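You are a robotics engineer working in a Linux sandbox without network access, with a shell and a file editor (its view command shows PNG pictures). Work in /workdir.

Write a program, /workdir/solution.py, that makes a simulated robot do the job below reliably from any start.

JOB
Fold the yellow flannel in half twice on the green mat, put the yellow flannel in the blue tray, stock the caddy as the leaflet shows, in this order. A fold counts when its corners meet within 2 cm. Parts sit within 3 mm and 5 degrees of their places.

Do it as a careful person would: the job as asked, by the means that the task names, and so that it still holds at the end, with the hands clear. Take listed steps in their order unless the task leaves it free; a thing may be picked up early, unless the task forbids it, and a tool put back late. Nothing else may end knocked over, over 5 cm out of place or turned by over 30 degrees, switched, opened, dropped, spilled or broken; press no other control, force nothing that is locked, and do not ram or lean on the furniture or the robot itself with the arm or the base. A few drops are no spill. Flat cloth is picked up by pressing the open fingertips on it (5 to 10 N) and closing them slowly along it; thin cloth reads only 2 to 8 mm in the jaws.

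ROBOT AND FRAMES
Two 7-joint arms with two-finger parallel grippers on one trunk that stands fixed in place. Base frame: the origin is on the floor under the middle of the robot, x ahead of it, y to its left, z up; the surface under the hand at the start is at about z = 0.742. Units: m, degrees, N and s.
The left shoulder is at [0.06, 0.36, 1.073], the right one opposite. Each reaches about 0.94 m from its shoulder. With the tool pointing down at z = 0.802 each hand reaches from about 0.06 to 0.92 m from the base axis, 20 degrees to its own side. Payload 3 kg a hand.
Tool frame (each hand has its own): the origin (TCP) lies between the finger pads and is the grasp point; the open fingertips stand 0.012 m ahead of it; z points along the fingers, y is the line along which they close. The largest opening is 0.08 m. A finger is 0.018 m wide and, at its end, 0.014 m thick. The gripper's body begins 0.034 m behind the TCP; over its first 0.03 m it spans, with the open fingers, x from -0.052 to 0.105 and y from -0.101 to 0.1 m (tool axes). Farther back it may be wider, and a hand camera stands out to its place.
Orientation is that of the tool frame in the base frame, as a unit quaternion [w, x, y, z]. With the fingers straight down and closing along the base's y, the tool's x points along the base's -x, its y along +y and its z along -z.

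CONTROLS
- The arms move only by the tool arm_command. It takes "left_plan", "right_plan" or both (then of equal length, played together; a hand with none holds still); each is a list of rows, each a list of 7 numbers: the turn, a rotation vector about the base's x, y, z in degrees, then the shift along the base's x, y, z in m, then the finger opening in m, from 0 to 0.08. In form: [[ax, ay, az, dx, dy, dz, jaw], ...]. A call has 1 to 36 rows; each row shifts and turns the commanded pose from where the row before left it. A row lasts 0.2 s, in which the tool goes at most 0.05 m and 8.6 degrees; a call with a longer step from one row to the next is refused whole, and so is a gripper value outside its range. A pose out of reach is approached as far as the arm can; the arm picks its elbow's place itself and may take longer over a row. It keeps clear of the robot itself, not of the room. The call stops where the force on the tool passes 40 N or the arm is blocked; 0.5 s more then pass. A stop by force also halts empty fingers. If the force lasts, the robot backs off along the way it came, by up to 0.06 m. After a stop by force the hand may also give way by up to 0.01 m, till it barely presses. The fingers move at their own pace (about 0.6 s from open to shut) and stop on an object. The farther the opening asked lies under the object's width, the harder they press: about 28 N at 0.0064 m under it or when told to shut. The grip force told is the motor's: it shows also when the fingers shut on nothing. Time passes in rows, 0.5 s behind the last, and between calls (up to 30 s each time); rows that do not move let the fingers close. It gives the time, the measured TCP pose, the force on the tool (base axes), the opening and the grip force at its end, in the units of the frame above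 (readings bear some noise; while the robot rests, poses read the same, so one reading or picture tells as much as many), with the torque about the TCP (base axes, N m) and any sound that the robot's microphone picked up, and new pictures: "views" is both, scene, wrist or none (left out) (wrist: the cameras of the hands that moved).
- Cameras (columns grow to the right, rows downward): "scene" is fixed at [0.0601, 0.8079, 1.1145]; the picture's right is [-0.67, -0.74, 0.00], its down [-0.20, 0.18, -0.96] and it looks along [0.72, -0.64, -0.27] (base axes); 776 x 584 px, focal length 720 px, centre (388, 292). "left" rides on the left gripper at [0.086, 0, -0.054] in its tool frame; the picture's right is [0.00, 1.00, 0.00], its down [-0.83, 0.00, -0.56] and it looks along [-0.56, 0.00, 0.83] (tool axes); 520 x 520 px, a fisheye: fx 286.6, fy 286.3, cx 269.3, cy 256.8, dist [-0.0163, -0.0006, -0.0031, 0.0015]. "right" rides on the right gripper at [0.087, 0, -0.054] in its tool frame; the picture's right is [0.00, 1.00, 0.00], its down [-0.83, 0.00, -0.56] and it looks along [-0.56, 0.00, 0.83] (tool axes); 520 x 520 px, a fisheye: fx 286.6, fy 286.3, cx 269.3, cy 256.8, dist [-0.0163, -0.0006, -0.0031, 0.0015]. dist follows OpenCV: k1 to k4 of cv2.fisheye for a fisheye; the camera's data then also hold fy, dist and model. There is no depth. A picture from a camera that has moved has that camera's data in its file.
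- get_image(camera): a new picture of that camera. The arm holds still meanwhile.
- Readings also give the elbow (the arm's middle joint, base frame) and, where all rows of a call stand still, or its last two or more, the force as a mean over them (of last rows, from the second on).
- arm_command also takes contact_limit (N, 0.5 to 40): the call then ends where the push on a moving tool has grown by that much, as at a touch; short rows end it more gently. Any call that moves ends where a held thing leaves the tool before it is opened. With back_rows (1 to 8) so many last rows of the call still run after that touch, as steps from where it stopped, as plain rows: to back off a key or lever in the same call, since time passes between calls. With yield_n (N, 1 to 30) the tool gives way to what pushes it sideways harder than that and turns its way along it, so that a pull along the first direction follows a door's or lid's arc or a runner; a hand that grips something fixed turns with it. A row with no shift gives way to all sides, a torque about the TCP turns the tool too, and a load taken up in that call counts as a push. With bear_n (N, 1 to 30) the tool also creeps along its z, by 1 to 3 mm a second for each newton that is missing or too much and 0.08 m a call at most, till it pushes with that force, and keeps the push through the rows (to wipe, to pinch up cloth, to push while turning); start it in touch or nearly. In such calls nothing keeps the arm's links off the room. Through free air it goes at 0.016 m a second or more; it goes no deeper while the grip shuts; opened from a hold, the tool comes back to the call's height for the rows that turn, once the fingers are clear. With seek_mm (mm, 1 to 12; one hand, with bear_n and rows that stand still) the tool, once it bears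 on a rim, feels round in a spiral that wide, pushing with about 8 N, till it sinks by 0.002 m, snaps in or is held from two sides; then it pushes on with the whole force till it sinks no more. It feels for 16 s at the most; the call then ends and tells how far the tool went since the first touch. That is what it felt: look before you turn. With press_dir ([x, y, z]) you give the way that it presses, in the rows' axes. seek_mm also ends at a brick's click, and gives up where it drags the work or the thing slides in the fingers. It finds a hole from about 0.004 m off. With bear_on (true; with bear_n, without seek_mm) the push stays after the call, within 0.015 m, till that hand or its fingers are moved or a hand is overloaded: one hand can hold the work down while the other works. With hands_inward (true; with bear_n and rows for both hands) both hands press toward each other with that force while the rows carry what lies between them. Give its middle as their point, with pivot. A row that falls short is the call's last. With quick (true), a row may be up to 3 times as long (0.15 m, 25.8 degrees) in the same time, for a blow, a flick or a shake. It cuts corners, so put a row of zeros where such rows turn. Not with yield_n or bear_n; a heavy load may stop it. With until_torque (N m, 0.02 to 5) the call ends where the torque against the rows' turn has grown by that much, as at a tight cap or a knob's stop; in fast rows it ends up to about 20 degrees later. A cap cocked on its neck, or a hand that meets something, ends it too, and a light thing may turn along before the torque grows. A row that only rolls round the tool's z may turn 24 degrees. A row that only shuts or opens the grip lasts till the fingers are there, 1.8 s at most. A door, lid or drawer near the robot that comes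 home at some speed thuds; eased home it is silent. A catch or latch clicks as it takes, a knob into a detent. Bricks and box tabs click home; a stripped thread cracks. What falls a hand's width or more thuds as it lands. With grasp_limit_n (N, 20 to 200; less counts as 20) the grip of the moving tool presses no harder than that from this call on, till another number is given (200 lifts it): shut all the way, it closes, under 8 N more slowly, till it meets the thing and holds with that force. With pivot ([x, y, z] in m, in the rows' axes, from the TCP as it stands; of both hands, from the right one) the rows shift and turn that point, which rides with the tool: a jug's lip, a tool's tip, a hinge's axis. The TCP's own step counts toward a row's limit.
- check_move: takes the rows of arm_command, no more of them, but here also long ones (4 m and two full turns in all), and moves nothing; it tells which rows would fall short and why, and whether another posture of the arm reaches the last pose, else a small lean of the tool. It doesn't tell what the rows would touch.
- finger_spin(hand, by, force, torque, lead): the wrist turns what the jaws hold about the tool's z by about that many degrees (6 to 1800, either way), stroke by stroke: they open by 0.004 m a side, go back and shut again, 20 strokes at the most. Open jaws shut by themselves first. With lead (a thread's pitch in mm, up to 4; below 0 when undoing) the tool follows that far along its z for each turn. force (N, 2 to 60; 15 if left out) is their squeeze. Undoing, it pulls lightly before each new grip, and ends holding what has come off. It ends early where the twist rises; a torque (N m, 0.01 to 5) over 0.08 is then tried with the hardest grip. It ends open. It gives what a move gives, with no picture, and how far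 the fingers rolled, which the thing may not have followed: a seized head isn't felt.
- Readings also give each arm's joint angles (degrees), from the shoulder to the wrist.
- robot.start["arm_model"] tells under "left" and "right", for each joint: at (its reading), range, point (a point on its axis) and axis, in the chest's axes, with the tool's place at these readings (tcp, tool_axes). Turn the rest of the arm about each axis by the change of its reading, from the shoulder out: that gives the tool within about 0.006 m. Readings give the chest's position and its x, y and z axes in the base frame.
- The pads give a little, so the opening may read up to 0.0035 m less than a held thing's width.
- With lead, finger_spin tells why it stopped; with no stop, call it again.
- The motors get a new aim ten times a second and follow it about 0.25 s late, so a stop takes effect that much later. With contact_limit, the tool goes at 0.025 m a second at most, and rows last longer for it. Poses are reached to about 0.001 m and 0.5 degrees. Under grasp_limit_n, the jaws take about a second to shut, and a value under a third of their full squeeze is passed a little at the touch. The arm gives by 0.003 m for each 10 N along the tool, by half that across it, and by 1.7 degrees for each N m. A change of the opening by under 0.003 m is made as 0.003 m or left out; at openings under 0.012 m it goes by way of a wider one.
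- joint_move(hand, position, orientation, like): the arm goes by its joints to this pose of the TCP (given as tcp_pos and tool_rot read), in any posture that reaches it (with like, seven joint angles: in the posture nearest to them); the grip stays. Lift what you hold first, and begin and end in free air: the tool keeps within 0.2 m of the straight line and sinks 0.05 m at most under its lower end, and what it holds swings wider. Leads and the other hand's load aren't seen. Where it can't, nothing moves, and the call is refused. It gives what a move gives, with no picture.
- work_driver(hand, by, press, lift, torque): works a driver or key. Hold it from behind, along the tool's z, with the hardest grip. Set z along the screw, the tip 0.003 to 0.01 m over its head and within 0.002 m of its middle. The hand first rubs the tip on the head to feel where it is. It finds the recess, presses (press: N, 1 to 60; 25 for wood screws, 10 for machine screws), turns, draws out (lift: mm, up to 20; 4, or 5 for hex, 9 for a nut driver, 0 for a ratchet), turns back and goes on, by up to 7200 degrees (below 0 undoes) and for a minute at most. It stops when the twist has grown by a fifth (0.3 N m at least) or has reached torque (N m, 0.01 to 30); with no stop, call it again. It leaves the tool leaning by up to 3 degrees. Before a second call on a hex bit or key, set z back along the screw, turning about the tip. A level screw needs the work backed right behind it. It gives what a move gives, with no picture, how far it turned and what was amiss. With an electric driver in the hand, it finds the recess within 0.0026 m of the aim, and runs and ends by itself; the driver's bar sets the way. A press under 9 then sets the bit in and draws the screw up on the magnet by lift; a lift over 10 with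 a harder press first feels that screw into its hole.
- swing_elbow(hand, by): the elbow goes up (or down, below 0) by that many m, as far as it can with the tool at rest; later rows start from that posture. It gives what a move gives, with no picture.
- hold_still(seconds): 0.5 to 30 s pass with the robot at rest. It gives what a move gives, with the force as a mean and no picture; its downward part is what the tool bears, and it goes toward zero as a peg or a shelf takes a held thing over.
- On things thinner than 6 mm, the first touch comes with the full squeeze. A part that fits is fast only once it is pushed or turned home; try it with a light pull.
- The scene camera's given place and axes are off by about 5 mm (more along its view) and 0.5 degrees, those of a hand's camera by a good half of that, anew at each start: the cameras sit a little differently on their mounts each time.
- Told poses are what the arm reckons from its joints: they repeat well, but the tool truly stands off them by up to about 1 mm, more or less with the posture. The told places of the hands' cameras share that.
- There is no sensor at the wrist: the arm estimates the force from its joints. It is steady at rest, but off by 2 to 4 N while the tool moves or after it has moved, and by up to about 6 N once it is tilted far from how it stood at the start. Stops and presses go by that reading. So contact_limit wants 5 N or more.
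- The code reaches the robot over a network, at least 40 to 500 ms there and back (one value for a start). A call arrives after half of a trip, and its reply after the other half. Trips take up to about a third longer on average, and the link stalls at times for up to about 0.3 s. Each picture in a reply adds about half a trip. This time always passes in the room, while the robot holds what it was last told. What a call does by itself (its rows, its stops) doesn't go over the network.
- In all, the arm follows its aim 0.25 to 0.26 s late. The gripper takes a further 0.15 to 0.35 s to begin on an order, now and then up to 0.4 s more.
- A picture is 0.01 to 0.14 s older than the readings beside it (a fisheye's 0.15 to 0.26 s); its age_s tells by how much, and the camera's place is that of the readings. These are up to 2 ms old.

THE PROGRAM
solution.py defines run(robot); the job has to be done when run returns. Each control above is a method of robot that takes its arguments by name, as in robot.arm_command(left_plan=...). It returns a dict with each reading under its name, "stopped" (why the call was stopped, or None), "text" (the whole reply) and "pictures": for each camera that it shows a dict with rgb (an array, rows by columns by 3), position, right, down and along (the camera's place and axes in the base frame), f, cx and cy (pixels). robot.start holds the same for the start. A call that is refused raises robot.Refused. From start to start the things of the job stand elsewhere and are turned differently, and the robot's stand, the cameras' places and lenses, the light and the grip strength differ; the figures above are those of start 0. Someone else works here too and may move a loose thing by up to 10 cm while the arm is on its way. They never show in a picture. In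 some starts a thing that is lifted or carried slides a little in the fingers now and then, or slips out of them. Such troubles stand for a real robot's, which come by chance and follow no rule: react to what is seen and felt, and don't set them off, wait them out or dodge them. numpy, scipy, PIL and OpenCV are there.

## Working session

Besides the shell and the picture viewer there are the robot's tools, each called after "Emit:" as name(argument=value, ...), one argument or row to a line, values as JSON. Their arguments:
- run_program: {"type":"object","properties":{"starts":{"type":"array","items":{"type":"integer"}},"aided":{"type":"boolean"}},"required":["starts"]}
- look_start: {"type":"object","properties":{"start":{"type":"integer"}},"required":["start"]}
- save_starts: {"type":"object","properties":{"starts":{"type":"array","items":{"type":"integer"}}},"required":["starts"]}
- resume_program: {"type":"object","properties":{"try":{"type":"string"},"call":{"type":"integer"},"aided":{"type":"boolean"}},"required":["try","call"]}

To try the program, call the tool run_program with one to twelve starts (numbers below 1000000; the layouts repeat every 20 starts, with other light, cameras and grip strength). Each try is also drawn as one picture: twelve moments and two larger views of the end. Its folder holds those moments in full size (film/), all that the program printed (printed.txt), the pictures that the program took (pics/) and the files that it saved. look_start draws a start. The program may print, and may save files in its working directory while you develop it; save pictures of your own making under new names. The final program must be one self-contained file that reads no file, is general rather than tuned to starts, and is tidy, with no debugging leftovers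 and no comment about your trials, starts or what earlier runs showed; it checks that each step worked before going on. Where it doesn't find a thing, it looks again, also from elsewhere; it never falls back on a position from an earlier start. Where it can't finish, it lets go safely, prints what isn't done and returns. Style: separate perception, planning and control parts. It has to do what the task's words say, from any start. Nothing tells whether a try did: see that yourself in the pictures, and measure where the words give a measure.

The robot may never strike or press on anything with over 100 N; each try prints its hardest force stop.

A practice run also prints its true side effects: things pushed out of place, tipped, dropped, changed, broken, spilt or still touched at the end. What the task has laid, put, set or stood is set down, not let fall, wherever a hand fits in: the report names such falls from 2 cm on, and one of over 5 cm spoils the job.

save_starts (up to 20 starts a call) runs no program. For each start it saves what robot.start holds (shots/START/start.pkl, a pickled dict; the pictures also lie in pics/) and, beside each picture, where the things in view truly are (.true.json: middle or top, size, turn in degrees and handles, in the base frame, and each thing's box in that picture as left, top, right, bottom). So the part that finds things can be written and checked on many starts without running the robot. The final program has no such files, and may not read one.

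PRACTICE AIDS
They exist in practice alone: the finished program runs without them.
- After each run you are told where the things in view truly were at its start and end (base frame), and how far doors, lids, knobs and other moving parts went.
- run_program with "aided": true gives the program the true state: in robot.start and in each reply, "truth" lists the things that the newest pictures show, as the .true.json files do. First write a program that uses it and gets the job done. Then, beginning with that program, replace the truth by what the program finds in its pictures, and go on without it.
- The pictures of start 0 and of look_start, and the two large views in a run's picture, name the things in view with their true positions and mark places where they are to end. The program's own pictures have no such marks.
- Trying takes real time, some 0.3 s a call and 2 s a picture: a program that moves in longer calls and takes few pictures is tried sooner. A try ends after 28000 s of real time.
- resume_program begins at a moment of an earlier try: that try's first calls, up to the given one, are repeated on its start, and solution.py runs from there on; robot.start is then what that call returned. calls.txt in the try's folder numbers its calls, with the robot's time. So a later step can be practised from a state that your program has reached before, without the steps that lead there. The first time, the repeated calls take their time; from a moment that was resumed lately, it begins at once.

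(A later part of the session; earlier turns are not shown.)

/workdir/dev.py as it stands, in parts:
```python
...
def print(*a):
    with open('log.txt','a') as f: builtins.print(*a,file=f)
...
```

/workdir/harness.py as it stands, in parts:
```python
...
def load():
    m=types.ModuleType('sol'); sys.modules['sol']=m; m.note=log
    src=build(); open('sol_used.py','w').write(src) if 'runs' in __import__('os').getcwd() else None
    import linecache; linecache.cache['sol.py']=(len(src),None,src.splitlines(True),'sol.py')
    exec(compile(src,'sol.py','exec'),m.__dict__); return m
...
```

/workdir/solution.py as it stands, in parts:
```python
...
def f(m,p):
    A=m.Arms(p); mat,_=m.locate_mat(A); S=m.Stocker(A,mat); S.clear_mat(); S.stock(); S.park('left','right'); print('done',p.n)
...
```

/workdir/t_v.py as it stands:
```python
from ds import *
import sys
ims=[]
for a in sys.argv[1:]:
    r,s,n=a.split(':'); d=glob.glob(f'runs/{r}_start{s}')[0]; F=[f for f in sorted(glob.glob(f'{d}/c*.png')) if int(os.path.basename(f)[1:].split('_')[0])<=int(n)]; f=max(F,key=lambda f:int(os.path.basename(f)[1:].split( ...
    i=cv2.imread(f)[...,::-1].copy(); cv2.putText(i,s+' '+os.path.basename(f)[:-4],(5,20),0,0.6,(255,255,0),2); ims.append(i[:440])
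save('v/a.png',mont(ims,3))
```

```bash
cd /workdir; cat > t_sl.py <<'E'
import json,glob,re,numpy as np
from scipy.spatial.transform import Rotation as R
N={'grey bob':'small felt bob','orange bob':'large felt bob','bottle':'polish bottle'}
H={'grey bob':40,'orange bob':37,'bottle':56}
for d in sorted(glob.glob('runs/05[89]*')+glob.glob('runs/06*')):
    L=open(d+'/log.txt').read().split('\n'); out=[]
    for a,b in zip(L,L[1:]):
        if 'line_up>look t' in a and b.startswith('held'):
            n=int(a[1:a.index(']')]); name=re.match(r'held (\w+(?: bob| bar)?)',b)[1]; f=glob.glob(f'{d}/c{n:03d}_*.json')[0]; h=f.split('_')[-1][:-5]; j=json.load(open(f))
            if not j['truth']: continue
            p=np.array(j['pose'][h+'_tcp_pos']); T=[t for t in j['truth'] if t['name']==N.get(name,'compound bar')]
            if not T: out.append(f'{n} {name} unseen'); continue
            t=min(T,key=lambda t:np.linalg.norm(t['centre']-p)); s=(p[2]-t['foot_top_z'][0])*1000-H.get(name,48)
            if abs(s)>2.5 and abs(s-4)>1.2 or t['tilt']>1: out.append(f"{n} {name} s{s:.0f} t{t['tilt']} {np.round((t['centre']-p)[:2]*1000)} {b.split()[-5][:4]}")
    if out: print(d,out)
E
python3 t_sl.py | cut -c1-900; grep -h -B1 "left the tool" runs/05[89]*/log.txt runs/06*/log.txt | grep "^\[.*left the" | cut -c1-70
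```

```text
runs/060_start100 ['52 0 s32 t0 [-31.  77.] 0.90', '55 0 s33 t0 [-29.  78.] 0.83', '59 0 s33 t0 [-29.  78.] 0.90', '62 0 s34 t0 [-28.  78.] 0.91', '65 0 s34 t0 [-29.  78.] 0.87', '68 0 s33 t0 [-28.  78.] 0.87', '86 0 s32 t0 [-31. 141.] 0.82', '89 0 s33 t0 [-29. 142.] 0.85', '93 0 s34 t0 [-29. 142.] 0.86', '96 0 s32 t0 [-29. 142.] 0.89', '99 0 s32 t0 [-29. 142.] 0.90', '102 0 s32 t0 [-29. 141.] 0.84', '118 0 s51 t0 [-170.   84.] 0.92', '121 0 s52 t0 [-171.   86.] 0.92', '124 0 s51 t0 [-171.   86.] 0.92']
runs/060_start103 ['65 0 s33 t0 [-184.   54.] 0.77', '68 0 s33 t0 [-182.   53.] 0.77', '71 0 s32 t0 [-183.   53.] 0.78', '74 0 s33 t0 [-181.   53.] 0.77', '90 0 s30 t0 [-117.   71.] 0.84', '93 0 s30 t0 [-114.   72.] 0.84', '97 0 s31 t0 [-114.   72.] 0.82', '100 0 s31 t0 [-113.   70.] 0.84', '103 0 s31 t0 [-112.   71.] 0.80', '106 0 s30 t0 [-113.   71.] 0.79', '122 0 s33 t0 [-180.   52.] 0.65', '125 0 s32 t0 [-179.   53.] 0.69', '128 0 s32 t0 [-176.   51.] 0.85', '131 0 s32 t0 [-178.   51.] 0.83']
runs/060_start104 ['55 0 s33 t0 [-200.   11.] 0.84', '58 0 s32 t0 [-197.   10.] 0.83', '61 0 s32 t0 [-197.    9.] 0.83', '76 0 s30 t0 [-131.   25.] 0.73', '79 0 s31 t0 [-128.   25.] 0.79', '94 0 s49 t0 [-63.  40.] 0.89', '97 0 s48 t0 [-65.  40.] 0.89', '115 0 s1 t3 [3. 1.] 0.88', '118 0 s1 t3 [3. 1.] 0.7', '157 0 s1 t2 [ 1. -1.] 0.58', '160 0 s1 t2 [ 0. -1.] 0.58', '163 0 s0 t2 [ 0. -0.] 0.56', '166 0 s0 t2 [ 0. -0.] 0.56']
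runs/060_start107 ['48 0 s34 t0 [-148.   70.] 0.62', '51 0 s33 t0 [-147.   68.] 0.65', '66 0 s29 t0 [-133.    2.] 0.87', '69 0 s30 t0 [-131.   -0.] 0.83', '72 0 s31 t0 [-130.    1.] 0.87', '75 0 s30 t0 [-131.   -0.] 0.88', '91 0 s50 t0 [-117.  -67.] 0.85', '94 0 s49 t0 [-116.  -67.] 0.86', '97 0 s49 t0 [-116.  -67.] 0.87', '100 0 s49 t0 [-117.  -67.] 0.88']
runs/060_start108 ['48 0 s34 t0 [-181.   85.] 0.8', '51 0 s33 t0 [-180.   87.] 0.82', '54 0 s33 t0 [-177.   86.] 0.77', '57 0 s33 t0 [-178.   86.] 0.80', '72 0 s31 t0 [-156.   20.] 0.85', '75 0 s32 t0 [-154.   21.] 0.79', '78 0 s32 t0 [-154.   21.] 0.87', '81 0 s33 t0 [-153.   20.] 0.85', '97 0 s49 t0 [-131.  -45.] 0.87', '100 0 s49 t0 [-130.  -45.] 0.87', '103 0 s48 t0 [-130.  -45.] 0.88']
runs/060_start109 ['52 0 s33 t0 [-141. -115.] 0.76', '55 0 s33 t0 [-141. -117.] 0.77', '58 0 s34 t0 [-139. -116.] 0.73', '61 0 s34 t0 [-140. -117.] 0.73', '66 0 s34 t0 [-139. -116.] 0.74', '69 0 s34 t0 [-139. -116.] 0.77', '72 0 s34 t0 [-138. -117.] 0.74', '75 0 s35 t0 [-138. -116.] 0.77', '93 0 s30 t0 [-123.  -52.] 0.81', '96 0 s31 t0 [-122.  -52.] 0.8', '99 0 s31 t0 [-121.  -51.] 0.78', '103 0 s31 t0 [-121.  -51.] 0.8', '106 0 s31 t0 [-120.  -51.] 0.81', '109 0 s31 t0 [-120.  -50.] 0.79', '112 0 s31 t0 [-121.  -50.] 0.78', '130 0 s32 t0 [-136. -122.] 0.78', '133 0 s34 t0 [-135. -123.] 0.81', '136 0 s34 t0 [-134. -122.] 0.75', '139 0 s34 t0 [-135. -123.] 0.82', '144 0 s34 t0 [-135. -122.] 0.80', '147 0 s33 t0 [-134. -123.] 0.81', '150 0 s34 t0 [-134. -122.] 0.78', '153 0 s34 t0 [-134. -122.] 0.80', '171 0 s48 t0 [-103.   15.] 0.85', '174 0 s47 t0 [-103.   14.] 0.84', '177 0 s47 t0 [-105
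runs/060_start111 ['52 0 s33 t0 [-198.  -36.] 0.82', '55 0 s31 t0 [-200.  -38.] 0.83', '58 0 s29 t0 [-202.  -38.] 0.84', '61 0 s30 t0 [-202.  -37.] 0.84', '65 0 s30 t0 [-202.  -37.] 0.81', '68 0 s31 t0 [-201.  -38.] 0.80', '71 0 s32 t0 [-200.  -38.] 0.89', '74 0 s31 t0 [-200.  -38.] 0.86', '81 0 s29 t0 [-202.  -38.] 0.80', '84 0 s28 t0 [-206.  -38.] 0.85', '87 0 s29 t0 [-205.  -38.] 0.84', '104 0 s31 t0 [-190.   25.] 0.84', '107 0 s31 t0 [-189.   25.] 0.86', '110 0 s31 t0 [-188.   26.] 0.86', '125 0 s51 t0 [-175.   94.] 0.97', '128 0 s52 t0 [-176.   94.] 0.95', '131 0 s51 t0 [-177.   93.] 0.95', '134 0 s51 t0 [-177.   93.] 0.95']
runs/060_start113 ['52 0 s34 t0 [-179.   62.] 0.84', '55 0 s36 t0 [-177.   62.] 0.79', '70 0 s31 t0 [-154.  161.] 0.81', '73 0 s32 t0 [-153.  163.] 0.81', '76 0 s32 t0 [-153.  162.] 0.78', '91 0 s49 t0 [-208.  115.] 0.90', '94 0 s50 t0 [-203.  116.] 0.85', '186 0 s-1 t180 [-1.  2.] 0.80', '189 1 s-0 t180 [0. 2.] 1.0', '192 1 s-1 t180 [-1.  1.] 1.0', '195 1 s-1 t180 [-0.  2.] 1.0']
runs/060_start117 ['49 0 s33 t0 [-132.  178.] 0.71', '52 0 s34 t0 [-131.  178.] 0.67', '56 0 s34 t0 [-131.  178.] 0.68', '59 0 s34 t0 [-130.  178.] 0.69', '76 0 s30 t0 [-132.  104.] 0.80', '79 0 s31 t0 [-129.  102.] 0.86', '94 0 s50 t0 [-132.   31.] 0.73', '97 0 s50 t0 [-131.   33.] 0.75']
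runs/060_start119 ['55 0 s33 t0 [ 27. 101.] 0.92', '58 0 s33 t0 [ 29. 103.] 0.92', '73 0 s30 t0 [-103.  -43.] 0.81', '76 0 s31 t0 [-102.  -44.] 0.81', '79 0 s31 t0 [-101.  -43.] 0.86', '82 0 s32 t0 [-101.  -43.] 0.84', '86 0 s32 t0 [-102.  -43.] 0.83', '89 0 s31 t0 [-100.  -44.] 0.83', '92 0 s31 t0 [-101.  -43.] 0.81', '95 0 s31 t0 [-101.  -43.] 0.81', '113 0 s32 t0 [31. 98.] 0.91', '116 0 s32 t0 [32. 97.] 0.90', '119 0 s33 t0 [33. 98.] 0.93', '122 0 s32 t0 [32. 98.] 0.93', '127 0 s33 t0 [32. 98.] 0.90', '130 0 s33 t0 [33. 97.] 0.91', '145 0 s49 t0 [-137.   12.] 0.90', '148 0 s50 t0 [-134.   12.] 0.87', '151 0 s49 t0 [-136.   12.] 0.91', '154 0 s49 t0 [-136.   12.] 0.94', '170 0 s29 t0 [-97. -48.] 0.83', '173 0 s32 t0 [-94. -47.] 0.80', '176 0 s31 t0 [-94. -48.] 0.80', '179 0 s32 t0 [-94. -47.] 0.80', '184 0 s31 t0 [-94. -48.] 0.79', '187 0 s32 t0 [-92. -47.] 0.79', '204 0 s32 t0 [36. 93
runs/061_start122 ['165 blue bar s0 t2 [-2. -1.] 0.56', '168 blue bar s1 t2 [-2. -1.] 0.4', '286 blue bar s2 t15 [ 4. -3.] 0.0']
runs/061_start123 ['220 blue bar s14 t0 [0. 1.] 0.58', '223 blue bar s15 t0 [0. 0.] 0.66', '227 blue bar s15 t0 [-0. -0.] 0.6', '230 blue bar s15 t0 [-0. -1.] 0.68', '233 blue bar s14 t0 [1. 0.] 0.62', '236 blue bar s14 t0 [-0. -1.] 0.68']
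runs/061_start125 ['140 blue bar s0 t2 [ 1. -0.] 0.98', '143 blue bar s1 t2 [ 1. -0.] 0.96']
runs/061_start130 ['107 grey bob s5 t1 [ 1. -1.] 0.87', '116 grey bob s5 t1 [ 1. -1.] 0.85', '121 grey bob s5 t1 [ 1. -1.] 0.83', '157 bottle s1 t4 [-0. -1.] 0.83', '208 blue bar s1 t18 [7. 1.] 0.0', '231 blue bar s1 t18 [7. 2.] 0.0', '278 blue bar s-0 t180 [ 1. -0.] 0.54', '281 blue bar s-1 t180 [ 2. -1.] 0.5', '285 blue bar s0 t179 [ 1. -1.] 0.52', '288 blue bar s-1 t179 [ 1. -0.] 0.6', '291 blue bar s1 t162 [7. 2.] 0.0', '311 blue bar s-1 t179 [1. 0.] 0.56', '314 blue bar s-1 t179 [ 1. -0.] 0.44', '334 blue bar s-1 t179 [ 2. -0.] 0.58', '337 blue bar s-1 t179 [1. 0.] 0.48', '340 blue bar s-1 t179 [ 1. -0.] 0.5', '343 blue bar s-1 t176 [2. 0.] 0.62', '348 blue bar s-1 t176 [ 2. -0.] 0.56', '351 blue bar s-1 t176 [3. 0.] 0.5', '354 blue bar s-1 t176 [2. 0.] 0.52', '357 blue bar s-1 t176 [2. 0.] 0.4', '377 blue bar s-1 t179 [ 1. -1.] 0.58', '380 blue bar s-1 t179 [ 1. -1.] 0.52', '383 bl
runs/061_start135 ['126 white bar s1 t2 [ 1. -3.] 1.0', '129 white bar s1 t2 [ 1. -2.] 1.0']
runs/061_start139 ['161 blue bar s2 t13 [3. 2.] 0.0']
[107] carry>move>head_for t=171.1 r=4  STOP stopped in row 7 (left han
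[134] carry>move>head_for t=215.6 r=3  STOP stopped in row 6 (left han
[71] carry>move>head_for t=119.3 r=3  STOP stopped in row 5 (left hand
[242] carry>move>head_for t=363.4 r=3  STOP stopped in row 5 (left han
[136] carry>move>head_for t=238.4 r=6  STOP stopped in row 11 (left ha
[249] carry>move>head_for t=415.5 r=2  STOP stopped in row 5 (left han
```

```bash
cd /workdir; python3 t_v.py 061:123:220 061:126:198 061:126:264 061:126:267 061:126:279 061:126:290
```

```text
(no output)
```

View /workdir/v/a.png

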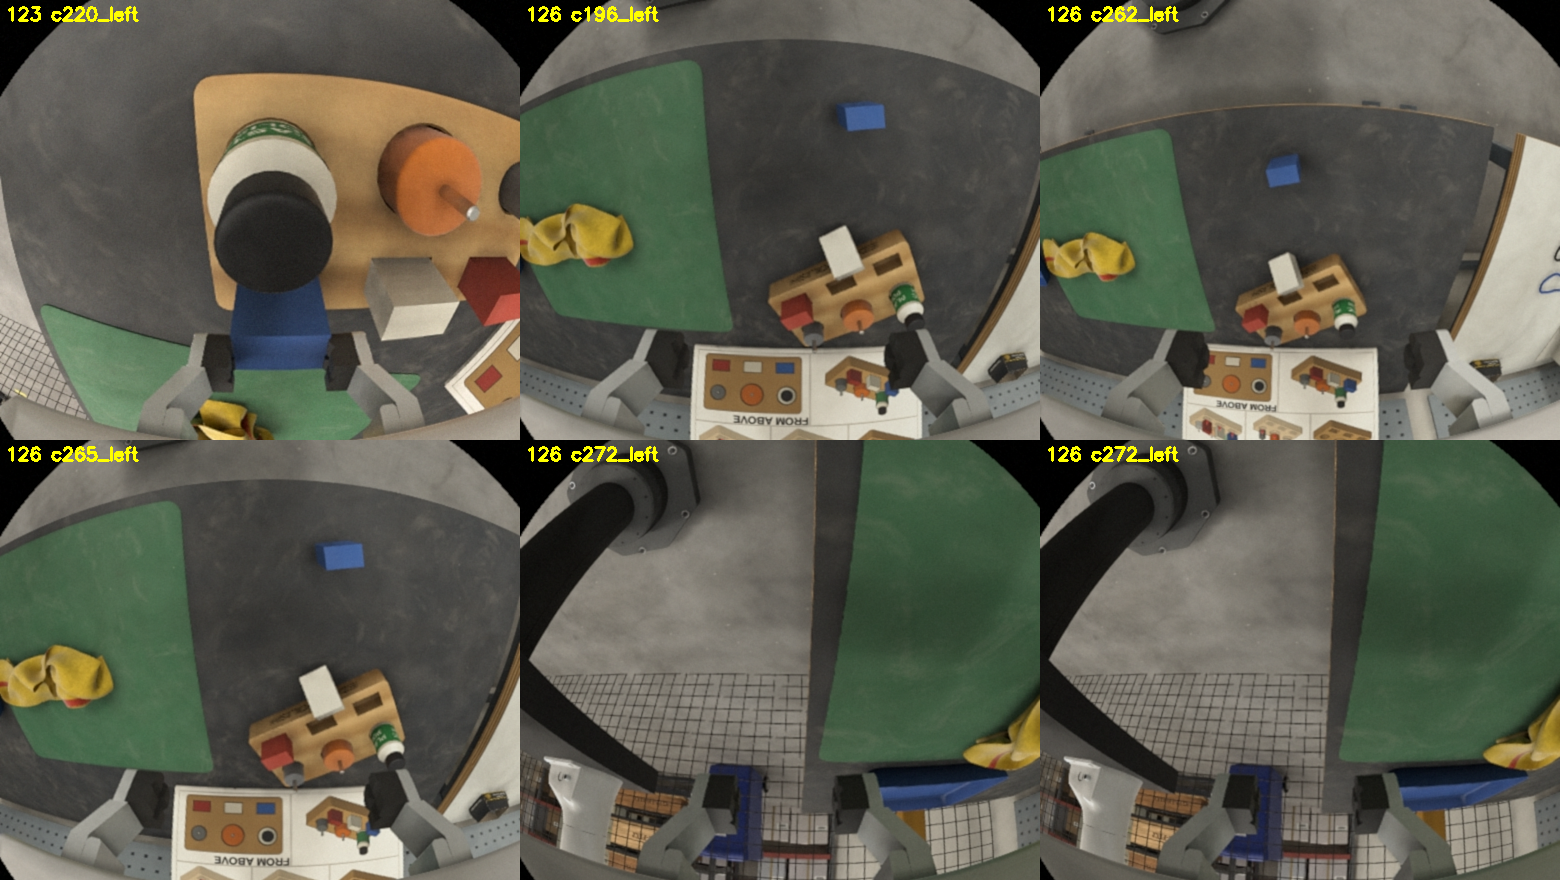

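```bash
cd /workdir; sed -n '/^\[197\]/,/^\[212\]/p' runs/061_start130/log.txt | cut -c1-200; sed -n '/^\[153\]/,/^\[163\]/p' runs/061_start139/log.txt | cut -c1-200; python3 -c "
import json,glob
for d,ns in (('130',(202,208)),('139',(155,161)),('126',(196,262,265))):
 for n in ns:
  for f in glob.glob(f'runs/061_start{d}/c{n:03d}_*.json'):
    d_=json.load(open(f)); h=f.split('_')[-1][:-5]; print(f,d_['pose'][h+'_tcp_pos'],d_['pose'][h+'_tool_rot'])
    for t in d_['truth']:
        if t['name'] in('polishing caddy','compound bar','polish bottle'): print('   ',list(t.values()))
"; python3 t_v.py 061:130:202 061:130:208 061:130:278 061:139:155 061:139:161 061:122:286
```

```text
[197] travel>move>head_for t=319.1 r=3   l:[0.6969, 0.1563, 0.8487] F[1.1, -1.4, 0.6] T[0.21, 0.15, -0.28] w0.0498 g0.0
[198] take>look>wait t=320.5 r=1 {'seconds': 0.5} 
[199] stock_next>take>look t= r=2 {'camera': 'left'}  [[0.791, -0.049, 0.743], [0.863, -0.125, 0.743], [0.768, -0.283, 0.743], [0.779, -0.192, 0.782]] 0.26
refit blue bar 0.9889 [0.6964, 0.1575, 0.7404] 18.3753 0.0
check caddy 0.8972
check blue bar 0.9889
[200] take>move>head_for t=322.6 r=1   l:[0.6959, 0.1574, 0.8133] F[-0.3, -1.0, 0.7] T[0.13, 0.01, -0.13] w0.0498 g0.1
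[201] stock_next>take>lower t=324.9 r=1 {'contact_limit': 7}  l:[0.6965, 0.1574, 0.7884] F[0.5, -1.3, 1.4] T[0.15, 0.06, -0.17] w0.0498 g0.1
[202] stock_next>take>grip t=326.8 r=2   l:[0.6963, 0.1575, 0.7879] F[0.3, -1.2, 1.2] T[0.17, 0.06, -0.17] w0.0356 g39.5
[203] carry>move>head_for t=331.8 r=6   l:[0.8666, 0.265, 0.829] F[0.6, -1.4, -1.6] T[0.14, 0.03, -0.29] w0.0356 g39.1
[204] line_up>look>wait t=333.1 r=1 {'seconds': 0.5} 
[205] insert>line_up>look t= r=2 {'camera': 'left'}  [[0.791, -0.049, 0.743], [0.863, -0.125, 0.743], [0.768, -0.283, 0.743], [0.779, -0.192, 0.782]] 0.26
held blue bar 0.58 [0.0008, 0.0004, -0.003] 17.9574
refit caddy 0.8691 [0.8112, 0.3156, 0.7402] 110.2962 1.0062
off [0.0105, 0.0042, -0.0043] [6.2725, -16.8263, -0.2683]
[206] line_up>move>head_for t=335.3 r=2   l:[0.8643, 0.2649, 0.8253] F[0.9, -1.0, -2.4] T[0.18, -0.13, -0.36] w0.0356 g39.1
[207] line_up>look>wait t=336.6 r=1 {'seconds': 0.5} 
[208] insert>line_up>look t= r=2 {'camera': 'left'}  [[0.791, -0.049, 0.743], [0.863, -0.125, 0.743], [0.768, -0.283, 0.743], [0.779, -0.192, 0.782]] 0.26
held blue bar 0.0 [0.0, 0.0, 0.0] 0.1703
mishap the blue bar has slid in the fingers
[209] carry>move>head_for t=342.6 r=10   l:[0.6963, 0.1569, 0.806] F[0.6, -1.2, -0.6] T[0.26, 0.06, -0.22] w0.0356 g38.1
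[210] put_back>set_down>lower t=344.8 r=5 {'contact_limit': 7} STOP stopped in row 6 (left hand): the force on the tool changed by as much as was asked; the c l:[0.6968, 0.1568, 0.7883] F[0.5, -1.5, 0
[211] put_back>set_down>release t=346.8 r=3   l:[0.6968, 0.1568, 0.7883] F[0.6, -1.8, 0.6] T[0.33, 0.05, -0.11] w0.0436 g0.0
[212] release>move>head_for t=348.4 r=2   l:[0.6965, 0.1576, 0.8475] F[-0.4, -1.7, -1.7] T[0.2, -0.04, -0.31] w0.0436 g0.0
[153] take>move>head_for t=226.5 r=2   l:[0.6766, 0.2748, 0.8137] F[0.0, -0.6, 2.2] T[0.19, 0.0, 0.06] w0.0497 g0.0
[154] stock_next>take>lower t=228.5 r=2 {'contact_limit': 7}  l:[0.6771, 0.2747, 0.7886] F[-0.2, -0.1, 2.5] T[-0.05, -0.07, 0.02] w0.0497 g0.1
[155] stock_next>take>grip t=230.4 r=3   l:[0.6771, 0.2748, 0.7887] F[-0.1, -0.1, 2.3] T[-0.07, -0.07, 0.01] w0.0358 g29.5
[156] carry>move>head_for t=234.6 r=9   l:[0.8675, 0.2979, 0.8287] F[0.5, -1.3, 2.2] T[0.25, -0.04, 0.33] w0.0358 g30.5
[157] line_up>look>wait t=235.7 r=2 {'seconds': 0.5} 
[158] insert>line_up>look t= r=2 {'camera': 'left'}  [[0.681, 0.059, 0.743], [0.749, -0.022, 0.743], [0.645, -0.166, 0.743], [0.757, -0.097, 0.743]] 0.23
held blue bar 0.46 [0.0007, 0.0002, -0.0021] 14.5929
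refit caddy 0.8412 [0.7988, 0.3304, 0.74] 124.7144 0.6557
off [0.0065, 0.0041, -0.0022] [8.6692, -11.7388, 0.2849]
[159] line_up>move>head_for t=237.5 r=3   l:[0.8641, 0.2951, 0.8273] F[-0.5, -0.5, 1.3] T[0.0, 0.02, 0.12] w0.0358 g30.4
[160] line_up>look>wait t=238.6 r=2 {'seconds': 0.5} 
[161] insert>line_up>look t= r=2 {'camera': 'left'}  [[0.681, 0.059, 0.743], [0.749, -0.022, 0.743], [0.645, -0.166, 0.743], [0.757, -0.097, 0.743]] 0.23
held blue bar 0.0 [0.0, 0.0, 0.0] 0.4922
mishap the blue bar has slid in the fingers
[162] carry>move>head_for t=242.7 r=8   l:[0.6774, 0.274, 0.8067] F[-0.8, 0.0, 1.2] T[0.02, 0.04, 0.23] w0.0358 g29.9
[163] put_back>set_down>lower t=244.5 r=5 {'contact_limit': 7} STOP stopped in row 6 (left hand): the force on the tool changed by as much as was asked; the c l:[0.6771, 0.2735, 0.7887] F[-0.6, -0.8, 
runs/061_start130/c208_left.json [0.8644, 0.265, 0.8252] [0.238, -0.168, 0.956, 0.042]
    ['polishing caddy', [0.811, 0.314, 0.756], [0.2, 0.12, 0.032], 110.0, 0, [0.74, 0.772]]
    ['polish bottle', [0.814, 0.241, 0.795], [0.036, 0.036, 0.086], -100.0, 0, [0.752, 0.838]]
    ['compound bar', [0.844, 0.327, 0.779], [0.036, 0.022, 0.055], -69.0, 0, [0.752, 0.807]]
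    ['compound bar', [0.822, 0.388, 0.779], [0.036, 0.022, 0.055], -70.0, 0, [0.752, 0.807]]
    ['compound bar', [0.871, 0.266, 0.806], [0.036, 0.022, 0.055], -70.0, 18, [0.776, 0.835]]
runs/061_start139/c161_left.json [0.8641, 0.2953, 0.827] [0.23, -0.288, 0.927, 0.073]
    ['polishing caddy', [0.799, 0.33, 0.756], [0.2, 0.12, 0.032], 125.0, 0, [0.74, 0.772]]
    ['polish bottle', [0.82, 0.26, 0.795], [0.036, 0.036, 0.086], 90.0, 0, [0.752, 0.838]]
    ['compound bar', [0.828, 0.351, 0.779], [0.036, 0.022, 0.055], -56.0, 0, [0.752, 0.807]]
    ['compound bar', [0.791, 0.406, 0.779], [0.036, 0.022, 0.055], -55.0, 0, [0.752, 0.807]]
    ['compound bar', [0.867, 0.297, 0.806], [0.036, 0.022, 0.055], 124.0, 13, [0.777, 0.836]]
runs/061_start126/c196_left.json [0.6799, 0.3806, 0.9995] [0.0, -0.001, 1.0, 0.0]
    ['polishing caddy', [0.862, 0.468, 0.756], [0.2, 0.12, 0.032], -61.0, 0, [0.74, 0.772]]
    ['polish bottle', [0.847, 0.54, 0.795], [0.036, 0.036, 0.086], -79.0, 0, [0.752, 0.838]]
    ['compound bar', [0.784, 0.447, 0.767], [0.036, 0.022, 0.055], 119.0, 40, [0.739, 0.795]]
    ['compound bar', [0.862, 0.392, 0.779], [0.036, 0.022, 0.055], -61.0, 0, [0.752, 0.807]]
    ['compound bar', [0.619, 0.451, 0.767], [0.036, 0.022, 0.055], -80.0, 0, [0.74, 0.795]]
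runs/061_start126/c262_left.json [0.5996, 0.4805, 1.0601] [0.002, -0.001, 1.0, -0.001]
    ['polishing caddy', [0.862, 0.468, 0.756], [0.2, 0.12, 0.032], -61.0, 0, [0.74, 0.772]]
    ['polish bottle', [0.847, 0.54, 0.795], [0.036, 0.036, 0.086], -79.0, 0, [0.752, 0.838]]
    ['compound bar', [0.784, 0.447, 0.767], [0.036, 0.022, 0.055], 119.0, 40, [0.739, 0.795]]
    ['compound bar', [0.862, 0.392, 0.779], [0.036, 0.022, 0.055], -61.0, 0, [0.752, 0.807]]
    ['compound bar', [0.618, 0.451, 0.767], [0.036, 0.022, 0.055], -80.0, 0, [0.74, 0.795]]
runs/061_start126/c265_left.json [0.6805, 0.3804, 1.0] [-0.002, 0.003, 1.0, 0.001]
    ['polishing caddy', [0.862, 0.468, 0.756], [0.2, 0.12, 0.032], -61.0, 0, [0.74, 0.772]]
    ['polish bottle', [0.847, 0.54, 0.795], [0.036, 0.036, 0.086], -79.0, 0, [0.752, 0.838]]
    ['compound bar', [0.784, 0.447, 0.767], [0.036, 0.022, 0.055], 119.0, 40, [0.739, 0.795]]
    ['compound bar', [0.862, 0.392, 0.779], [0.036, 0.022, 0.055], -61.0, 0, [0.752, 0.807]]
    ['compound bar', [0.618, 0.451, 0.767], [0.036, 0.022, 0.055], -80.0, 0, [0.74, 0.795]]
```

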